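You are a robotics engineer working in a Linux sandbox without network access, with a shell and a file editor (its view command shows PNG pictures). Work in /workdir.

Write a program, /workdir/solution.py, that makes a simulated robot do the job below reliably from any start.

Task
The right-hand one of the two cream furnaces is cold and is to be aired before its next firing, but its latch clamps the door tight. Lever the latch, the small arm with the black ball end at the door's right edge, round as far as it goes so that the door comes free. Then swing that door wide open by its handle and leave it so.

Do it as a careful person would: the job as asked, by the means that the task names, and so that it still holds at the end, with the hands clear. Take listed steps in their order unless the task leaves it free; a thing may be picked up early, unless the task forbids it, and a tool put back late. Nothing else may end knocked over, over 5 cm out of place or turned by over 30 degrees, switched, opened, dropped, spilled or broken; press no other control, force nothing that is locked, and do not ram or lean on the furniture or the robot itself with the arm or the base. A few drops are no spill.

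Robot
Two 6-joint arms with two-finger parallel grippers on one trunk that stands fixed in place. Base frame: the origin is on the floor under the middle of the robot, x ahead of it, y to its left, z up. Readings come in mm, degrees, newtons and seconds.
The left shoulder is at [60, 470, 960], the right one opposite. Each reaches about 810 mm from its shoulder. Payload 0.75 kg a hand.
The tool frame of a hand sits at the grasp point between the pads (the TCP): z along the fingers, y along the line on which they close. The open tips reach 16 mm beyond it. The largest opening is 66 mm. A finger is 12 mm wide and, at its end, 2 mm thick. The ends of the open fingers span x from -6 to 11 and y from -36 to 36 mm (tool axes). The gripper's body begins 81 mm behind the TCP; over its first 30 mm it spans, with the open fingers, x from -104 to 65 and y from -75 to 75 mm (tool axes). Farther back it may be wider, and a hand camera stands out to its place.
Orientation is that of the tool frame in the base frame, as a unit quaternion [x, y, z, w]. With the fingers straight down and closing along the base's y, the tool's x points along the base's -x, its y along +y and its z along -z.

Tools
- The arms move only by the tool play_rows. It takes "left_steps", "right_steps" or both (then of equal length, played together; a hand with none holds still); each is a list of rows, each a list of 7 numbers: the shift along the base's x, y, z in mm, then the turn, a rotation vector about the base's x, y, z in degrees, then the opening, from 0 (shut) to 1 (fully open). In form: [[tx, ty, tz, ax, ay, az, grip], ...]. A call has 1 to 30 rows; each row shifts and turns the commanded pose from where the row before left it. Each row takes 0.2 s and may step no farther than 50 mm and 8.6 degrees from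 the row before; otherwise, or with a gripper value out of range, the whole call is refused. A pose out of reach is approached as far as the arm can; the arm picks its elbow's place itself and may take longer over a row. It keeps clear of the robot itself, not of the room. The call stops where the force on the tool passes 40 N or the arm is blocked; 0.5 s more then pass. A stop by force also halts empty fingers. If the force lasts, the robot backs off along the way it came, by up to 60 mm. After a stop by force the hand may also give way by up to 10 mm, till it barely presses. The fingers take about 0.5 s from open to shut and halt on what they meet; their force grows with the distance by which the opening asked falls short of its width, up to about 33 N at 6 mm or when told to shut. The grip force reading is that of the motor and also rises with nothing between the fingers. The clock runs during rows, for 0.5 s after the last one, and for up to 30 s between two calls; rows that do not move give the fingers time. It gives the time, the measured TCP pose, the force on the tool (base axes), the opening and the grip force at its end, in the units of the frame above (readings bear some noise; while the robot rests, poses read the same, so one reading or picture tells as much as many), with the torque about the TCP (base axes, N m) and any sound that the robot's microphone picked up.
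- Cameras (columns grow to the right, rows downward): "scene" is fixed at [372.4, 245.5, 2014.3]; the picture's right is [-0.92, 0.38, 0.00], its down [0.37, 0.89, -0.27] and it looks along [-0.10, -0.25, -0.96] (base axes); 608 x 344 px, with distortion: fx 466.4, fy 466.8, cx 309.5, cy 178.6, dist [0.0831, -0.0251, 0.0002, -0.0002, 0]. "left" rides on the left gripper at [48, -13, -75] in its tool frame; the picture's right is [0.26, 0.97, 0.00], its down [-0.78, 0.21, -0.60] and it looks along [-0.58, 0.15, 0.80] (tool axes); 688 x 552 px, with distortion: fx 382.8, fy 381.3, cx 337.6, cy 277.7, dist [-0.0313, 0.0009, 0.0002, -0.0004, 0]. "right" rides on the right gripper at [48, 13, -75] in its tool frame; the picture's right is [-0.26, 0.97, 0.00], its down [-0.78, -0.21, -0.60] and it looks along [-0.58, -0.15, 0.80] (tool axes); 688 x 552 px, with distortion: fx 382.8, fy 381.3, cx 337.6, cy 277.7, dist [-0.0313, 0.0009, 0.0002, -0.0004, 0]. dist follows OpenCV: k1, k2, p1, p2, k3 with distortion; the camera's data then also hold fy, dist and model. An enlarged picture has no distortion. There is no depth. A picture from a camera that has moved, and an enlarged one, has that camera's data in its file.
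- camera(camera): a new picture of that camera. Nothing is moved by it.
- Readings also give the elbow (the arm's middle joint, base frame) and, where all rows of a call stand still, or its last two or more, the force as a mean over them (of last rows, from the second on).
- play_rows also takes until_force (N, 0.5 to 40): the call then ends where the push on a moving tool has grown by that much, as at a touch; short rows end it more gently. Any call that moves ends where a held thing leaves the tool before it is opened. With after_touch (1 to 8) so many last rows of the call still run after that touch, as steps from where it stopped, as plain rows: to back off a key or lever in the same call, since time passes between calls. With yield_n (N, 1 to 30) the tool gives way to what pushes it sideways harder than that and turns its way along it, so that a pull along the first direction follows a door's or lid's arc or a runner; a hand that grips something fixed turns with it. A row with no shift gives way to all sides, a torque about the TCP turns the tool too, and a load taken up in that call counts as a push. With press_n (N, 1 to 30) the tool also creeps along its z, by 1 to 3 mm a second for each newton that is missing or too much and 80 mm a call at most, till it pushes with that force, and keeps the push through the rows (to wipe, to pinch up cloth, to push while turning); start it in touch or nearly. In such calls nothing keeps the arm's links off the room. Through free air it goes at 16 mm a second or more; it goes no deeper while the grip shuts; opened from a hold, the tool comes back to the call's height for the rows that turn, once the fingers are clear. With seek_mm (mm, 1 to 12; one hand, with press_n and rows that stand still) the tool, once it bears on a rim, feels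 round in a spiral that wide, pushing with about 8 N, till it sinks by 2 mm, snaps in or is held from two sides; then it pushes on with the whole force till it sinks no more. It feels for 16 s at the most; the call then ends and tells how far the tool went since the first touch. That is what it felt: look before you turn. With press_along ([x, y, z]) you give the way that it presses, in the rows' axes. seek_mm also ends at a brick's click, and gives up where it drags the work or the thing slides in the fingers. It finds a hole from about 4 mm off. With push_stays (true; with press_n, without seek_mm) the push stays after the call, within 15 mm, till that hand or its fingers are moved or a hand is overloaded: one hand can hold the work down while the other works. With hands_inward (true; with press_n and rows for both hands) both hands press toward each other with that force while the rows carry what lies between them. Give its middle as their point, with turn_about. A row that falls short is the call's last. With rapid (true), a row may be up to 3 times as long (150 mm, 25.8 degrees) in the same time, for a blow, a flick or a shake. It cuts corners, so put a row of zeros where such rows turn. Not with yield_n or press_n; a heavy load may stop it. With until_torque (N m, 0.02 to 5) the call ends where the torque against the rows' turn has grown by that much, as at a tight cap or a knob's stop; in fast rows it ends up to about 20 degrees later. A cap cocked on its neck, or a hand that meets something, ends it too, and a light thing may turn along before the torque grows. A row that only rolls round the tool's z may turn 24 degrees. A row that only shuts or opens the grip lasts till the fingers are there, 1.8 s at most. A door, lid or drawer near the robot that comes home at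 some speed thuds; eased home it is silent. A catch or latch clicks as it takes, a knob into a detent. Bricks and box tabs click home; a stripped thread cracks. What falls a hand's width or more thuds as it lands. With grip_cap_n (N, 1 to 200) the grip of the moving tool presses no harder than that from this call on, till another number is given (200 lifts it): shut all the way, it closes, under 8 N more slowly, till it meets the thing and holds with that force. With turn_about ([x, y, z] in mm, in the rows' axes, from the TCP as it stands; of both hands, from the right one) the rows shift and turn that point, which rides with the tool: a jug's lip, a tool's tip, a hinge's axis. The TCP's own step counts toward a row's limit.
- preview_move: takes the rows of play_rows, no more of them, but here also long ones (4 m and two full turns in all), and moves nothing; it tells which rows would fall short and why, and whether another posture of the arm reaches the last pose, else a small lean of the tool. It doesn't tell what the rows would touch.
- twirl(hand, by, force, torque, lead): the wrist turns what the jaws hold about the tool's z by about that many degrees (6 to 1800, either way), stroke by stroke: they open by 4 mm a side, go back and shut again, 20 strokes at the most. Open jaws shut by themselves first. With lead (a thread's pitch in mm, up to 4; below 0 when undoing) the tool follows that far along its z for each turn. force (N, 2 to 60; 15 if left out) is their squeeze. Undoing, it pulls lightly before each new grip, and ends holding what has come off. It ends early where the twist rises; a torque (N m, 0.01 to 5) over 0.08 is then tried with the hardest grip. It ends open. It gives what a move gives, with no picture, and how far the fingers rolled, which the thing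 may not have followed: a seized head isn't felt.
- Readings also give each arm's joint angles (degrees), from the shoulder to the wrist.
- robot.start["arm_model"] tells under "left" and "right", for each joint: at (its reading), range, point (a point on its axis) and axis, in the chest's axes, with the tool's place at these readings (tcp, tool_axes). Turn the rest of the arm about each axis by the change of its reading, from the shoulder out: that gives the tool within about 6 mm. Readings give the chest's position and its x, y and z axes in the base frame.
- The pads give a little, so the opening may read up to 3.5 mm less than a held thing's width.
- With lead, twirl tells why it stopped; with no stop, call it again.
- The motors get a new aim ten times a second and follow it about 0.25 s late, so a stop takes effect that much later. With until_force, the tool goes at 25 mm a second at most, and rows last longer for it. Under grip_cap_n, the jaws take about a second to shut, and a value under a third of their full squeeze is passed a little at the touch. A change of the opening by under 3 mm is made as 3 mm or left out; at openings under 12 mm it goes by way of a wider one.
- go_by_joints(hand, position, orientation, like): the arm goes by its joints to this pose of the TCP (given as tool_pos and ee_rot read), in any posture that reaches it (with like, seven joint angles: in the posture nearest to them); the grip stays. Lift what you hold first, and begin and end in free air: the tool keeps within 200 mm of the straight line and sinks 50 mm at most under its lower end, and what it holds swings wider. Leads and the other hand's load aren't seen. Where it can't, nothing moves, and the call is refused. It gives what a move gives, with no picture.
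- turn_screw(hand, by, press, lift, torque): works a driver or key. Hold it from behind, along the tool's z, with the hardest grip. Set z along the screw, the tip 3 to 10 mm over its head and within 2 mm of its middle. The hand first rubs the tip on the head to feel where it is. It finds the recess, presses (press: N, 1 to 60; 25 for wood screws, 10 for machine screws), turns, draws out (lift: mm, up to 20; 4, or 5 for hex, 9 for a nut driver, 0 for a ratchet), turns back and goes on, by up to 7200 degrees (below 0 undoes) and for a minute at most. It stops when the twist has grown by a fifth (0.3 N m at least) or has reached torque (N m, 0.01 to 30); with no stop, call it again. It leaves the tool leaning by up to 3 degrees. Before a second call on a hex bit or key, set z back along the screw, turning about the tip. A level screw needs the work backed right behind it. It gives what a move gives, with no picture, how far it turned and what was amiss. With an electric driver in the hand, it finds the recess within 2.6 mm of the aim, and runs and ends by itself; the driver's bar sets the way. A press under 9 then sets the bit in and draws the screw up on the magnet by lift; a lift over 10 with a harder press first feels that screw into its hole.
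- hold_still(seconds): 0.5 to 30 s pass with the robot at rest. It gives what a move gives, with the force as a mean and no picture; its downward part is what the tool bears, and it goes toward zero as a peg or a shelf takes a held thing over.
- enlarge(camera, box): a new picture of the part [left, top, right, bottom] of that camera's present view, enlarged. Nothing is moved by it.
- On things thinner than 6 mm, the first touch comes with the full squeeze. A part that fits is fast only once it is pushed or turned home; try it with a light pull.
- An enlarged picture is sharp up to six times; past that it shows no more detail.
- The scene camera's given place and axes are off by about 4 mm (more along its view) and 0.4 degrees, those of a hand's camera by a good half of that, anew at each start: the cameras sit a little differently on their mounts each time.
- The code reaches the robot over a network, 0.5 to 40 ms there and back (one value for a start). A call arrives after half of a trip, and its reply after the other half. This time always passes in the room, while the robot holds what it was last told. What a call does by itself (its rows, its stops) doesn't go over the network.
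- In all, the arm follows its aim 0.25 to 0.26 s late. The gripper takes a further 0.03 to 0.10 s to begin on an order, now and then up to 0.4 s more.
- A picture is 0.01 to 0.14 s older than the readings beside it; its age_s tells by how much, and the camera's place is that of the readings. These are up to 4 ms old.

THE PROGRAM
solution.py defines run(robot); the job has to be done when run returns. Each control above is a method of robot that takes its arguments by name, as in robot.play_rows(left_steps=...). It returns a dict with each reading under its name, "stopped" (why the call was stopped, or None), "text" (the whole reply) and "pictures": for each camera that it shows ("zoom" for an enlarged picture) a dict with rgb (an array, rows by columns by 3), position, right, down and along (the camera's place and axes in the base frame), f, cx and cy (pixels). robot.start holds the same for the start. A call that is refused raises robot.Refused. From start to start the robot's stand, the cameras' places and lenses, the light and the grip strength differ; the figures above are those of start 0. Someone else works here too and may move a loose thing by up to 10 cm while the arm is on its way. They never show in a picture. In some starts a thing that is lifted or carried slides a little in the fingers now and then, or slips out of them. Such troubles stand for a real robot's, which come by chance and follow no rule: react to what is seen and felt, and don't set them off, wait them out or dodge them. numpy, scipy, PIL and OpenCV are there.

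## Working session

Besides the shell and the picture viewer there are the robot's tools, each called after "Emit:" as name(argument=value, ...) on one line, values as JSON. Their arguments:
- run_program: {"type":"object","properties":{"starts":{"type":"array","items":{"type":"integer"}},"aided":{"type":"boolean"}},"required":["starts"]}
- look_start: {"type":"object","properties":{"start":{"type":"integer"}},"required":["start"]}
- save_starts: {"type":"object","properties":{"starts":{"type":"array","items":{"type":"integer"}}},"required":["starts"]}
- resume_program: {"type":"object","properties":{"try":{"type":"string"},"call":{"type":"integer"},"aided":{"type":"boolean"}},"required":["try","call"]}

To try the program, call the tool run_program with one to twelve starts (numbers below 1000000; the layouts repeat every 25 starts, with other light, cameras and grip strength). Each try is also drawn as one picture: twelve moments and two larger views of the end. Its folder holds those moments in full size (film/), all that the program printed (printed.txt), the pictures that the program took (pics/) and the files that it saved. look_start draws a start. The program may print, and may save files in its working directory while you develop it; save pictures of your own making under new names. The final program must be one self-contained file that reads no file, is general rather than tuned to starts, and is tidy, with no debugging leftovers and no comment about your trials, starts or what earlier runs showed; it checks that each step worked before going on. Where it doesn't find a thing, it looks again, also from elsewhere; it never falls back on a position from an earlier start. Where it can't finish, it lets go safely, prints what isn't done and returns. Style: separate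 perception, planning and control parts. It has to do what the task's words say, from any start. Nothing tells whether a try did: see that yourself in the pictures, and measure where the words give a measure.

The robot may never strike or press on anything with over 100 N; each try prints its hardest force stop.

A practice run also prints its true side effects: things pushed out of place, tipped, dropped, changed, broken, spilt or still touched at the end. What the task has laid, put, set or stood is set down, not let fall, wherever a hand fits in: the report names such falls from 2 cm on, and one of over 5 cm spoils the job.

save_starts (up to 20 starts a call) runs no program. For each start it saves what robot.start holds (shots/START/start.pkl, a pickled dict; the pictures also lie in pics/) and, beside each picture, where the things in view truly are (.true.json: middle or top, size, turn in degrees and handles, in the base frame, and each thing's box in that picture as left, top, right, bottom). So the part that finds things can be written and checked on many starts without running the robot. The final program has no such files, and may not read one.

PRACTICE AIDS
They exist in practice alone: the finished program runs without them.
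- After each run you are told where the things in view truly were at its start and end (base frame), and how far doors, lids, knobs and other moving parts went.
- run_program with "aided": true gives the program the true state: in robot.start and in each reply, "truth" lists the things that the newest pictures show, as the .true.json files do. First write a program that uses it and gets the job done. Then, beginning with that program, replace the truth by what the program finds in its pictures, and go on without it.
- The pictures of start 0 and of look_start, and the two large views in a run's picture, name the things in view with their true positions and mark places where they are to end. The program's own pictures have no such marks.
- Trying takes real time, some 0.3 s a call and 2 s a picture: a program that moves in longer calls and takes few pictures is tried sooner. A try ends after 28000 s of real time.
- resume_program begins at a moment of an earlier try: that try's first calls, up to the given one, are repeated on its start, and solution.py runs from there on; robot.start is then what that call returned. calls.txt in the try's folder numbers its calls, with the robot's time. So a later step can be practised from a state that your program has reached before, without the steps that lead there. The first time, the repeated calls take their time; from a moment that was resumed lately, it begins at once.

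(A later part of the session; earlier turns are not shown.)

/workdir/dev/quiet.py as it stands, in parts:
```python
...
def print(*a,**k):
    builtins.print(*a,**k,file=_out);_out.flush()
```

View /tmp/a.png

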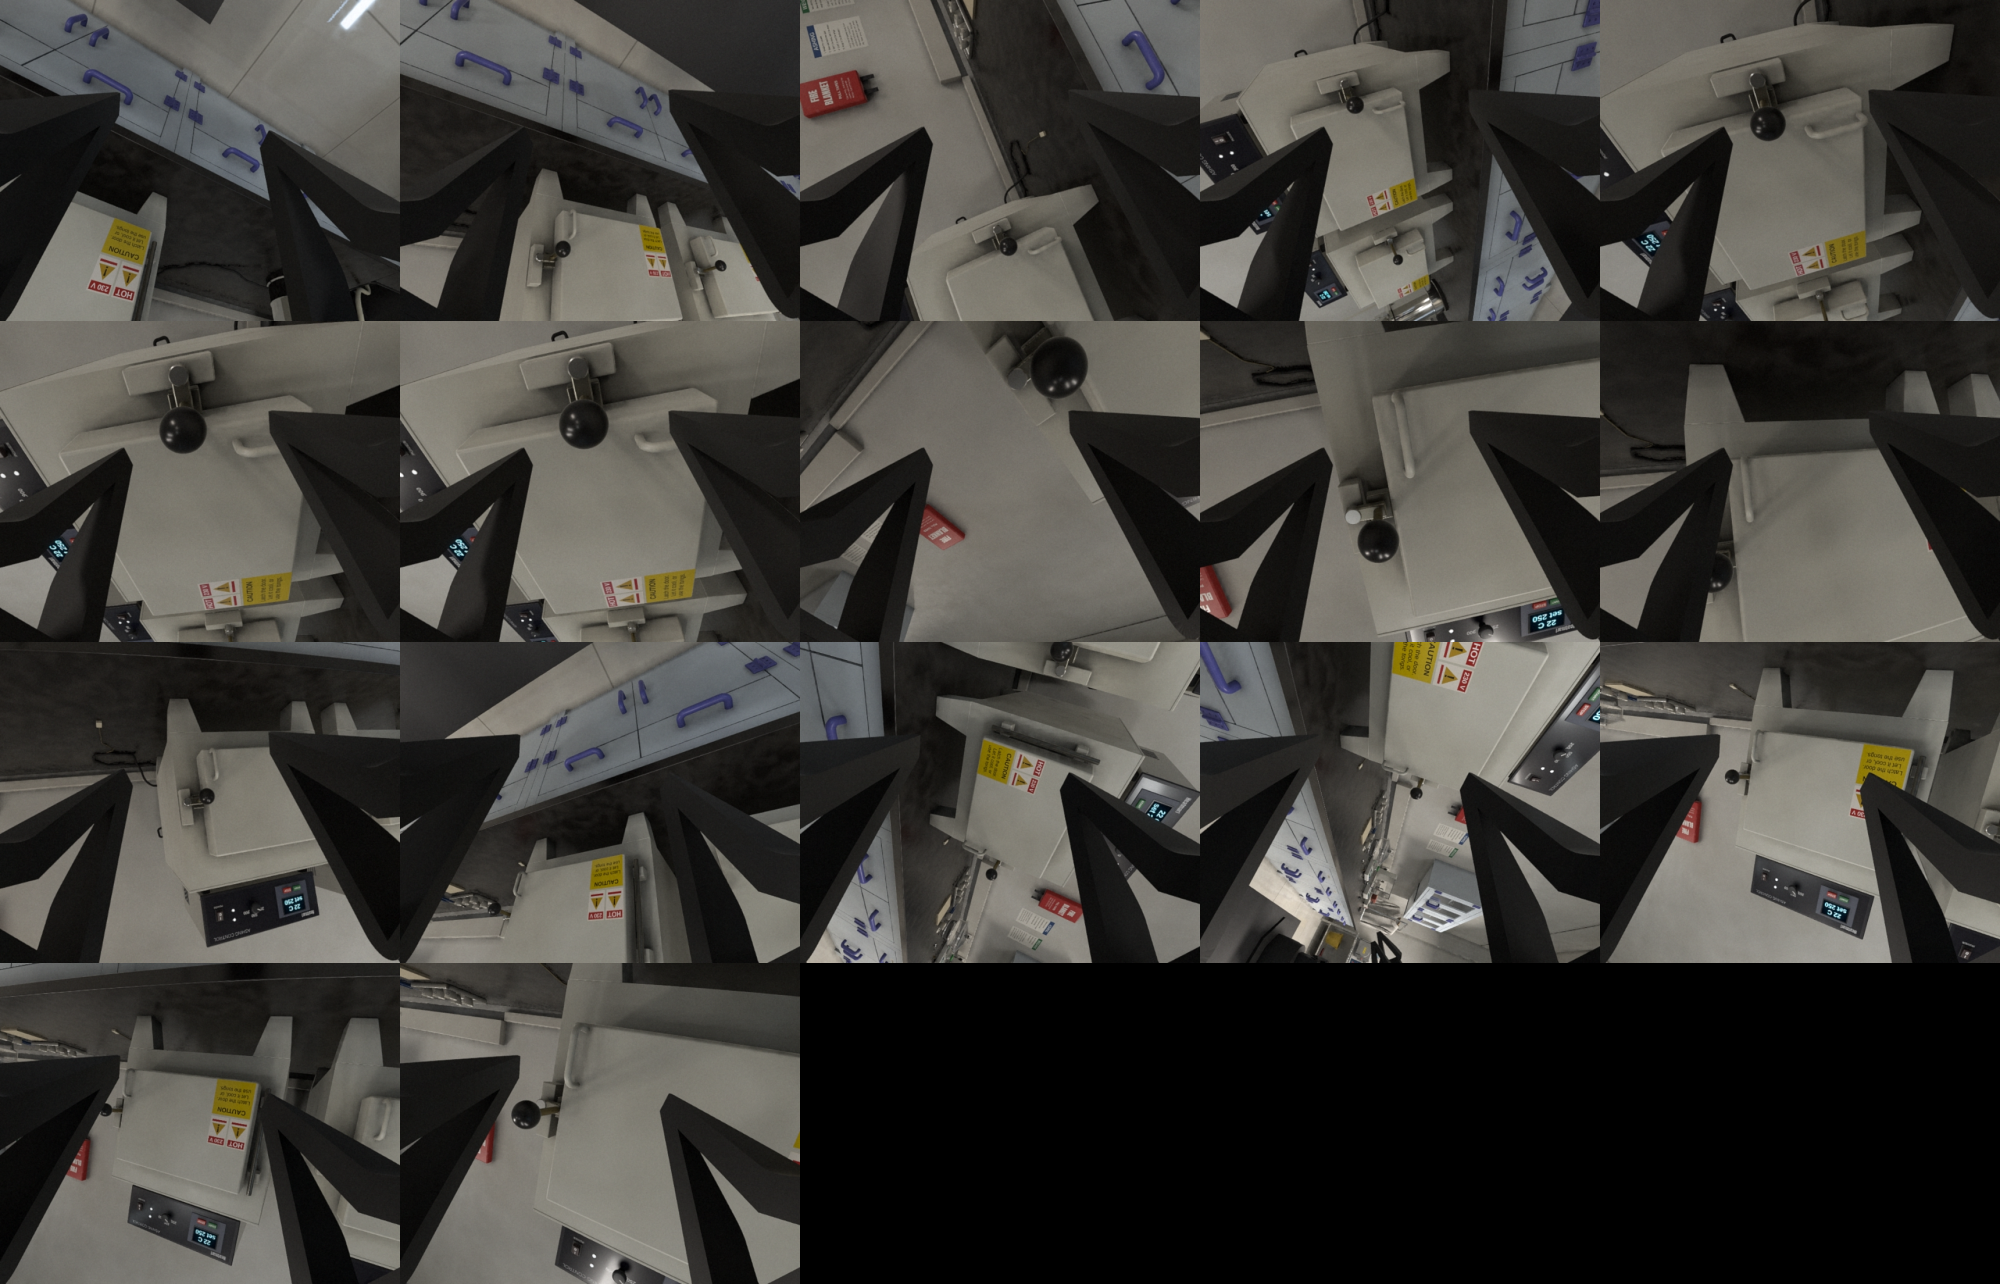

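```bash
cd /workdir && ls && ls dev && cat dev/kin.py dev/quiet.py dev/ctl.py
```

```text
dev
last.sh
pics
runs
shots
solution.py
start0
ba.pkl
ba.py
ctl.py
ex1.py
ex2.py
ex3.py
kin.py
lat.py
quiet.py
stiff.py
stiff2.py
tri.py
vis.py
import numpy as np
from scipy.spatial.transform import Rotation as Rot
np.set_printoptions(precision=1,suppress=True,linewidth=200)
def rotv(v):
    return Rot.from_rotvec(np.radians(np.asarray(v,float))).as_matrix()
def Rz(a): return rotv([0,0,a])
def Ry(a): return rotv([0,a,0])
def aim(heading, pitch, roll=0.0):
    return Rz(heading) @ Ry(90+pitch) @ Rz(roll)
RANGE=np.array([[-175.0, 175.0], [-104.0, 70.0], [0.0, 0.0], [2.0, 178.0], [-175.0, 175.0], [-105.0, 126.0], [-175.0, 175.0]])
SH={'left':np.array([60,470,960.]),'right':np.array([60,-470,960.])}
SG={'left':-1,'right':1}
UP=np.array([59.55,0,300.]);FORE=300.;HAND=199.7
def fk(h,q):
    s=SG[h];R1=Rz(s*q[0])@Ry(q[1]);e=SH[h]+R1@UP;R2=R1@Ry(q[3]);w=e+R2[:,2]*FORE
    R=R2@Rz(s*q[4])@Ry(q[5])@Rz(s*q[6])
    return w+R[:,2]*HAND,R,e,w
def wrap(a): return (a+180)%360-180
def ik(h,p,R,margin=0):
    s=SG[h];w=np.asarray(p)-R[:,2]*HAND-SH[h];out=[]
    L=np.linalg.norm(UP);off=np.degrees(np.arctan2(UP[0],UP[2]));d=np.linalg.norm(w)
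    c=(d*d-L*L-FORE*FORE)/(2*L*FORE)
    if abs(c)>1: return out
    b=np.degrees(np.arccos(c))
    for back in (0,1):
        yaw=wrap(np.degrees(np.arctan2(w[1],w[0]))+180*back);r=np.hypot(w[0],w[1])*(1-2*back)
        q2=np.degrees(np.arctan2(r,w[2])-np.arctan2(FORE*np.sin(np.radians(b)),L+FORE*c))-off
        q4=b+off
        M=(Rz(yaw)@Ry(q2+q4)).T@R
        for f in (1,-1):
            q6=f*np.degrees(np.arccos(np.clip(M[2,2],-1,1)))
            q5=np.degrees(np.arctan2(f*M[1,2],f*M[0,2]));q7=np.degrees(np.arctan2(f*M[2,1],-f*M[2,0]))
            q=np.array([s*yaw,q2,0,q4,s*q5,q6,s*q7])
            ok=(q>=RANGE[:,0]+margin)&(q<=RANGE[:,1]-margin);ok[2]=True
            if ok.all(): out.append(q)
    return out
IDX=[0,1,3,4,5,6]
def jacv(h,q):
    p=fk(h,q)[0];J=[]
    for i in IDX:
        d=np.array(q,float);d[i]+=1e-3
        J.append((fk(h,d)[0]-p)/1000/np.radians(1e-3))
    return np.array(J).T
KJ=np.array([130,190,260,85,85,10.])
def pushed(h,p,R,F,qref):
    q=min(ik(h,p,R),key=lambda x:np.abs(x-qref).sum()).copy()
    q[IDX]+=np.degrees(jacv(h,q).T@(np.array(F)+[0,0,3])/KJ)
    return fk(h,q)[:2]
import builtins
_out=open('out.txt','w')
def print(*a,**k):
    builtins.print(*a,**k,file=_out);_out.flush()
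import pickle
LOG=[]
class H:
    def __init__(s,robot,h):
        s.robot=robot;s.h=h;s.r=robot.start;s.cp=s.p.copy();s.cR=s.R.copy();s.g=1.0
    @property
    def p(s): return np.array(s.r[s.h+'_tool_pos'])
    @property
    def R(s): return Rot.from_quat(s.r[s.h+'_ee_rot']).as_matrix()
    @property
    def q(s): return np.array(s.r[s.h+'_joint angles'])
    def show(s,tag):
        LOG.append((tag,s.h,s.cp.copy(),s.cR.copy(),{k:v for k,v in s.r.items() if k!='pictures'}));pickle.dump(LOG,open('log.pkl','wb'))
        T={t['name']:t for t in s.r.get('truth',[])}
        print(tag,'t',s.r['clock'],'p',s.p,'err',s.p-s.cp,'rerr',np.degrees(Rot.from_matrix(s.R@s.cR.T).as_rotvec()),'F',s.r[s.h+'_contact_force'],'T',s.r[s.h+'_ft_torque'],'gap',s.r[s.h+'_finger_gap'],s.r[s.h+'_grasp_force'],'q',s.q.round(),(s.r['stopped'] or '')[:90],
              'L',T.get('right furnace latch',{}).get('now'),'D',T.get('right furnace door',{}).get('now'))
    def go(s,p,R,like=None):
        sol=ik(s.h,p,R);ref=s.q if like is None else np.array(like)
        q=min(sol,key=lambda q:np.abs(q-ref).sum())
        s.r=s.robot.go_by_joints(hand=s.h,position=list(map(float,p)),orientation=Rot.from_matrix(R).as_quat().tolist(),like=q.tolist())
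        s.cp=np.array(p,float);s.cR=R;s.show('go')
    def path(s,poses,g=None,step=15,astep=6,hold=0,tag='path',**kw):
        if g is not None: s.g=g
        rows=[]
        for p,R in poses:
            d=np.array(p)-s.cp;w=np.degrees(Rot.from_matrix(R@s.cR.T).as_rotvec())
            n=max(1,int(np.ceil(np.linalg.norm(d)/step)),int(np.ceil(np.linalg.norm(w)/astep)))
            rows+=[[*map(float,d/n),*map(float,w/n),float(s.g)]]*n;s.cp=np.array(p,float);s.cR=R
        rows+=[[0,0,0,0,0,0,float(s.g)]]*hold
        for i in range(0,len(rows),30):
            s.r=s.robot.play_rows(**{s.h+'_steps':rows[i:i+30]},**kw);s.show(tag)
            if s.r['stopped']:
                s.cp=s.p.copy();s.cR=s.R.copy();return False
        return True
    def settle(s,p,R,n=3):
        for _ in range(n):
            e=np.array(p)-s.p;w=Rot.from_matrix(R@s.R.T).as_rotvec()
            if np.linalg.norm(e)<2: break
            s.path([(s.cp+0.8*e,Rot.from_rotvec(0.5*w).as_matrix()@s.cR)],tag='settle')
        print('   resid',np.array(p)-s.p)
```

```bash
cd /workdir && cat dev/vis.py dev/ex2.py && cat last.sh && ls runs
```

```text
import cv2
from scipy.ndimage import map_coordinates
BALL_R=16.0
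def unit(v): 
    v=np.asarray(v,float);return v/np.linalg.norm(v,axis=-1,keepdims=True)
class View:
    def __init__(s,pic):
        s.p=np.array(pic['position'],float);s.R=Rot.from_matrix(np.array([pic['right'],pic['down'],pic['along']]).T).as_matrix()
        s.K=np.array([[pic['f'],0,pic['cx']],[0,pic.get('fy',pic['f']),pic['cy']],[0,0,1.]])
        rgb=np.ascontiguousarray(pic['rgb'])
        if 'dist' in pic: rgb=cv2.undistort(rgb,s.K,np.array(pic['dist'],float))
        s.rgb=rgb;s.gray=cv2.GaussianBlur(rgb.astype(np.float32).mean(2),(0,0),0.8)
    def project(s,c):
        h=np.asarray(c)@s.K.T;return h[...,:2]/h[...,2:]
    def rays(s,px):
        return unit(np.concatenate([(px-s.K[:2,2])/np.diag(s.K)[:2],np.ones(px.shape[:-1]+(1,))],-1))
def refine_ball(v,c,spread=0.6):
    for sp in (spread,0.2):
        d=unit(c);al=np.arcsin(BALL_R/np.linalg.norm(c));e1=unit(np.cross(d,[0,1,0]));e2=np.cross(d,e1)
        ph=np.linspace(0,2*np.pi,72,endpoint=False);k=np.linspace(1-sp,1+sp,61)
        rays=d*np.cos(al*k)[None,:,None]+(np.cos(ph)[:,None]*e1+np.sin(ph)[:,None]*e2)[:,None,:]*np.sin(al*k)[None,:,None]
        px=v.project(rays);I=map_coordinates(v.gray,[px[...,1],px[...,0]],order=1,mode='nearest')
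        g=np.gradient(I,axis=1);j=g.argmax(1);u=rays[np.arange(72),j]
        rng=np.random.default_rng(0);best=None
        for _ in range(150):
            try: n=np.linalg.solve(u[rng.choice(72,3,replace=False)],np.ones(3))
            except np.linalg.LinAlgError: continue
            if np.linalg.norm(n)<=1: continue
            e=np.abs(np.arccos(np.clip(u@unit(n),-1,1))-np.arccos(1/np.linalg.norm(n)))*v.K[0,0]
            inl=e<max(0.8,0.025*al*v.K[0,0])
            if best is None or inl.sum()>best.sum(): best=inl
        n=np.linalg.lstsq(u[best],np.ones(best.sum()),rcond=None)[0]
        c=unit(n)*BALL_R/np.sqrt(1-1/(n@n))
    return c,best.mean()
def blob_ball(v,c):
    px=v.project(c);r=BALL_R/np.linalg.norm(c)*v.K[0,0]
    k=np.zeros((int(3*r)|1,)*2,np.float32);yy,xx=np.indices(k.shape)-k.shape[0]//2;rr=np.hypot(xx,yy)
    k[(rr<1.4*r)&(rr>1.1*r)]=1;k/=k.sum();m=rr<0.9*r;k[m]=-1/m.sum()
    s=cv2.filter2D(v.gray,-1,k);yy,xx=np.indices(s.shape);s[np.hypot(xx-px[0],yy-px[1])>1.6*r]=-1e9
    y,x=np.unravel_index(s.argmax(),s.shape)
    return refine_ball(v,v.rays(np.array([x,y],float))*np.linalg.norm(c),0.4)
def see(robot,r,ball):
    v=View(robot.camera(camera='right')['pictures']['right'])
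    c,q=blob_ball(v,v.R.T@(ball-v.p));b=v.p+v.R@c
    print('ball',b,round(q,2),'tool',r.R.T@(b-r.p));return b
def latch(robot,r,ball):
    R0=aim(0,0,-90)
    r.go(ball+[-130,-100,30],aim(20,50))
    r.go(ball+[-70,0,0],R0,like=[52,23,0,96,-110,58,35])
    b=see(robot,r,ball)
    r.path([(r.cp+b+[-30,0,0]-r.p,r.cR)])
    b=see(robot,r,b)
    r.path([(r.cp+b-r.p,r.cR)])
    for i in range(4):
        b=see(robot,r,b);e=b+[2,0,0]-r.p
        if abs(e[1])<1.5 and abs(e[0])<3 and abs(e[2])<3: break
        r.path([(r.cp+e*0.9,r.cR)])
    r.path([],g=0,hold=4,tag='grip')
    b=see(robot,r,b)
    p0=r.p;c=p0-[0,27,0];f=10;Rg=r.R
    def roll(): return np.degrees(Rot.from_matrix(r.R@Rg.T).as_rotvec()[0])
    a=0;stall=0
    for it in range(30):
        at=a+10
        t=rotv([at-3,0,0])@[0,0,1]
        p=c+rotv([at-3,0,0])@[0,27,0];p[0]=r.p[0]
        r.path([pushed('right',p,rotv([roll()+12,0,0])@Rg,f*t,r.q)],tag=f'f{f:.0f} a{a:.0f} r{roll():.0f}',step=20)
        d=r.p-c;an=np.degrees(np.arctan2(d[2],d[1]))
        if an-a<5: f+=3;stall+=1
        else: stall=0
        if an-a>12: f-=2.5
        a=an
        if a>100 and stall>=2 or f>36: break
    r.path([pushed('right',r.p,r.R,[0,0,0],r.q)],tag='relax')
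    b=see(robot,r,r.p)
    r.path([],g=1,hold=2,tag='open')
    r.path([(r.cp+[-70,0,0],r.cR)])
def run(robot):
    T={t['name']:t for t in robot.start['truth']}
    ball=np.array(T['right furnace latch']['handles'][0])
    r=H(robot,'right')
    latch(robot,r,ball)
    robot.camera(camera='right')
#!/bin/bash
ls -d /workdir/runs/* | tail -${1:-1}
002_start1
004_start9
005_start9
006_start9
007_start1
008_start2
008_start9
009_start2
009_start9
010_start2
010_start3
010_start5
010_start7
```

View /workdir/start0/pics/000_scene.png

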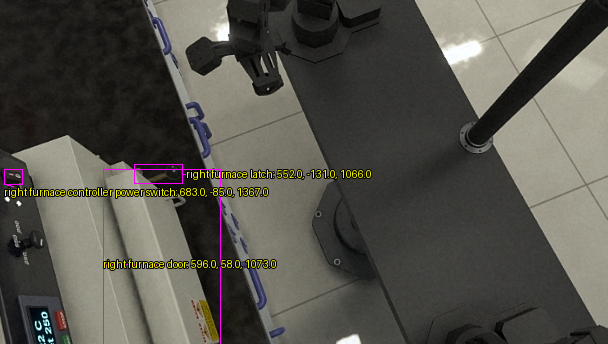

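```bash
cd /workdir && cat dev/ex3.py && cat > /tmp/mont.py <<'E'
import pickle,numpy as np,cv2,sys
from PIL import Image
ims=[]
for s,idx in ((2,(3,4,5,8)),(3,(3,12,14,16))):
    b,V=pickle.load(open(f'/workdir/runs/010_start{s}/views.pkl','rb'))
    ims.append(np.hstack([cv2.resize(V[i][4]['rgb'],None,fx=.7,fy=.7,interpolation=cv2.INTER_AREA) for i in idx]))
Image.fromarray(np.vstack(ims)).save('/tmp/m.png')
E
python3 /tmp/mont.py; cat shots/0/pics/000_scene.true.json | head -c 3000
```

```text
def run(robot):
    T={t['name']:t for t in robot.start['truth']}
    ball=np.array(T['right furnace latch']['handles'][0])
    r=H(robot,'right');l=H(robot,'left');V=[]
    def look(h,p,R,like=None):
        try: h.go(np.array(p,float),R,like)
        except (robot.Refused,ValueError) as e: print('refused',p,e);return
        V.append((h.h,h.q,h.p,h.R,robot.camera(camera=h.h)['pictures'][h.h]))
    look(l,[170,600,1160],aim(20,85))
    look(r,[150,-330,1160],aim(40,75))
    look(r,[190,-290,1110],aim(-45,20,-90))
    look(r,[190,-270,1110],aim(0,20,-90))
    look(r,ball+[-120,-30,-10],aim(0,10,-90),[52,23,0,96,70,-58,-145])
    look(r,ball+[-70,0,0],aim(0,0,-90))
    look(r,ball+[-70,0,0],aim(0,0,-90),[52,23,0,96,-110,58,35])
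    look(r,ball+[-70,-40,20],aim(0,0,30))
    look(r,ball+[-70,30,-60],aim(10,20,0))
    look(r,ball+[-130,60,-40],aim(20,40,0))
    look(r,[190,-290,1110],aim(20,40,0))
    look(l,[170,330,1160],aim(-40,75))
    look(l,[190,280,1110],aim(0,20,90))
    look(l,[190,200,1080],aim(-20,15,90))
    look(l,[190,100,1030],aim(-30,25,0))
    look(l,[170,200,1030],aim(-30,30,0))
    look(l,ball+[-130,120,-40],aim(-30,20,0))
    pickle.dump((ball,V),open('views.pkl','wb'))
{"time_s": 0.0, "things": [{"name": "right furnace latch", "centre": [552.0, -131.0, 1066.0], "handles": [[526.0, -126.0, 1066.0]], "moves": "turns", "axis": [1.0, 0.0, 0.0], "pivot": [595.0, -153.0, 1066.0], "now": -0.0, "shut_open": [0.0, 120.0], "box": [134, 164, 182, 183]}, {"name": "right furnace door", "centre": [596.0, 58.0, 1073.0], "handles": [[542.0, -90.0, 990.0]], "moves": "turns", "axis": [0.0, 0.0, -1.0], "pivot": [596.0, 245.0, 788.0], "now": 0.0, "shut_open": [0.0, 110.0], "box": [103, 169, 220, 360]}, {"name": "left furnace latch", "centre": [552.0, 403.0, 1066.0], "handles": [[526.0, 408.0, 1066.0]], "moves": "turns", "axis": [1.0, 0.0, 0.0], "pivot": [595.0, 381.0, 1066.0], "now": -0.0, "shut_open": [0.0, 120.0]}, {"name": "left furnace door", "centre": [596.0, 592.0, 1073.0], "handles": [[542.0, 444.0, 990.0]], "moves": "turns", "axis": [0.0, 0.0, -1.0], "pivot": [596.0, 779.0, 788.0], "now": 0.0, "shut_open": [0.0, 110.0]}, {"name": "right furnace controller power switch", "centre": [683.0, -85.0, 1367.0], "moves": "turns", "axis": [0.0, 1.0, 0.0], "pivot": [687.0, -85.0, 1366.0], "now": 24.0, "shut_open": [0.0, 24.0], "box": [4, 169, 22, 184]}]}
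```

View /tmp/m.png

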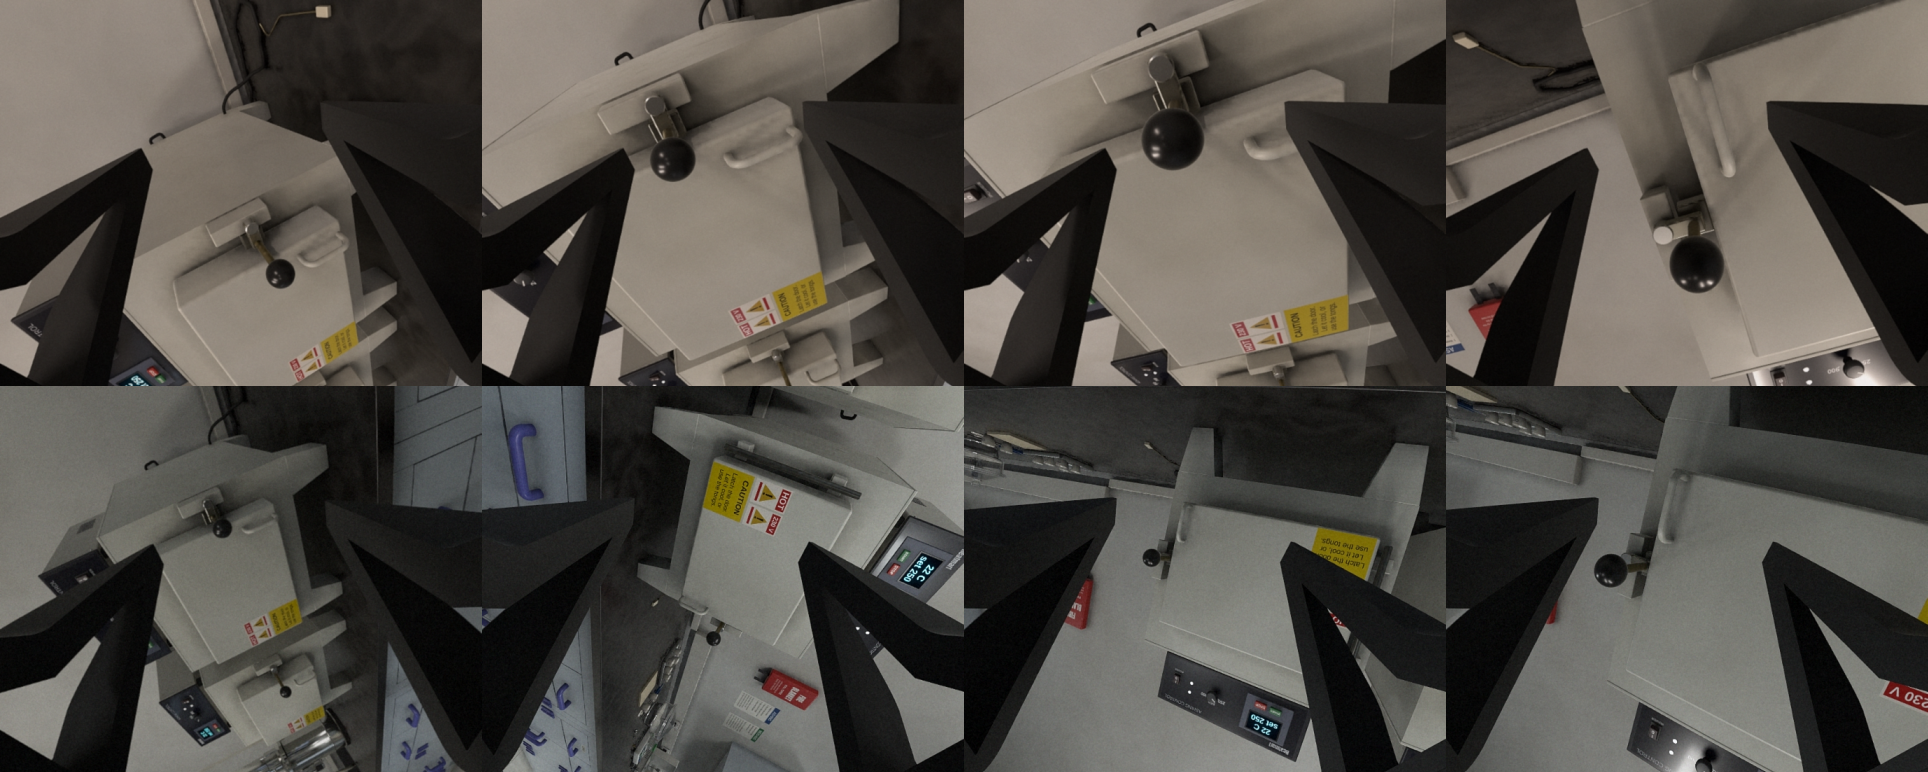

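```bash
cd /workdir && ls runs/009_start2 runs/009_start2/film && cat runs/009_start2/calls.txt | cut -c1-150 | tail -45 && python3 -c "
from PIL import Image
print(Image.open('runs/009_start2/film.png').size)"
```

```text
runs/009_start2:
calls.txt
film
film.png
log.pkl
out.txt
pics
printed.txt
solution.py

runs/009_start2/film:
00_0s.png
01_5s.png
02_5s.png
03_10s.png
04_10s.png
05_16s.png
06_16s.png
07_22s.png
08_22s.png
09_27s.png
10_27s.png
11_29s.png
1 2.5 s go_by_joints
2 4.2 s go_by_joints
3 4.2 s camera
4 5.2 s play_rows
5 5.2 s camera
6 6.4 s play_rows
7 6.4 s camera
8 7.2 s play_rows
9 7.2 s camera
10 8.0 s play_rows
11 8.0 s camera
12 8.8 s play_rows
13 8.8 s camera
14 10.3 s play_rows
15 10.3 s camera
16 11.5 s play_rows
17 12.4 s play_rows
18 13.3 s play_rows
19 14.3 s play_rows
20 15.2 s play_rows
21 16.1 s play_rows
22 17.0 s play_rows
23 17.9 s play_rows
24 18.9 s play_rows
25 19.8 s play_rows
26 20.7 s play_rows
27 21.6 s play_rows
28 22.6 s play_rows
29 23.5 s play_rows
30 24.4 s play_rows
31 25.2 s play_rows
32 26.1 s play_rows
33 26.1 s camera
34 27.3 s play_rows
35 28.8 s play_rows
36 28.8 s camera
(1280, 1000)
```

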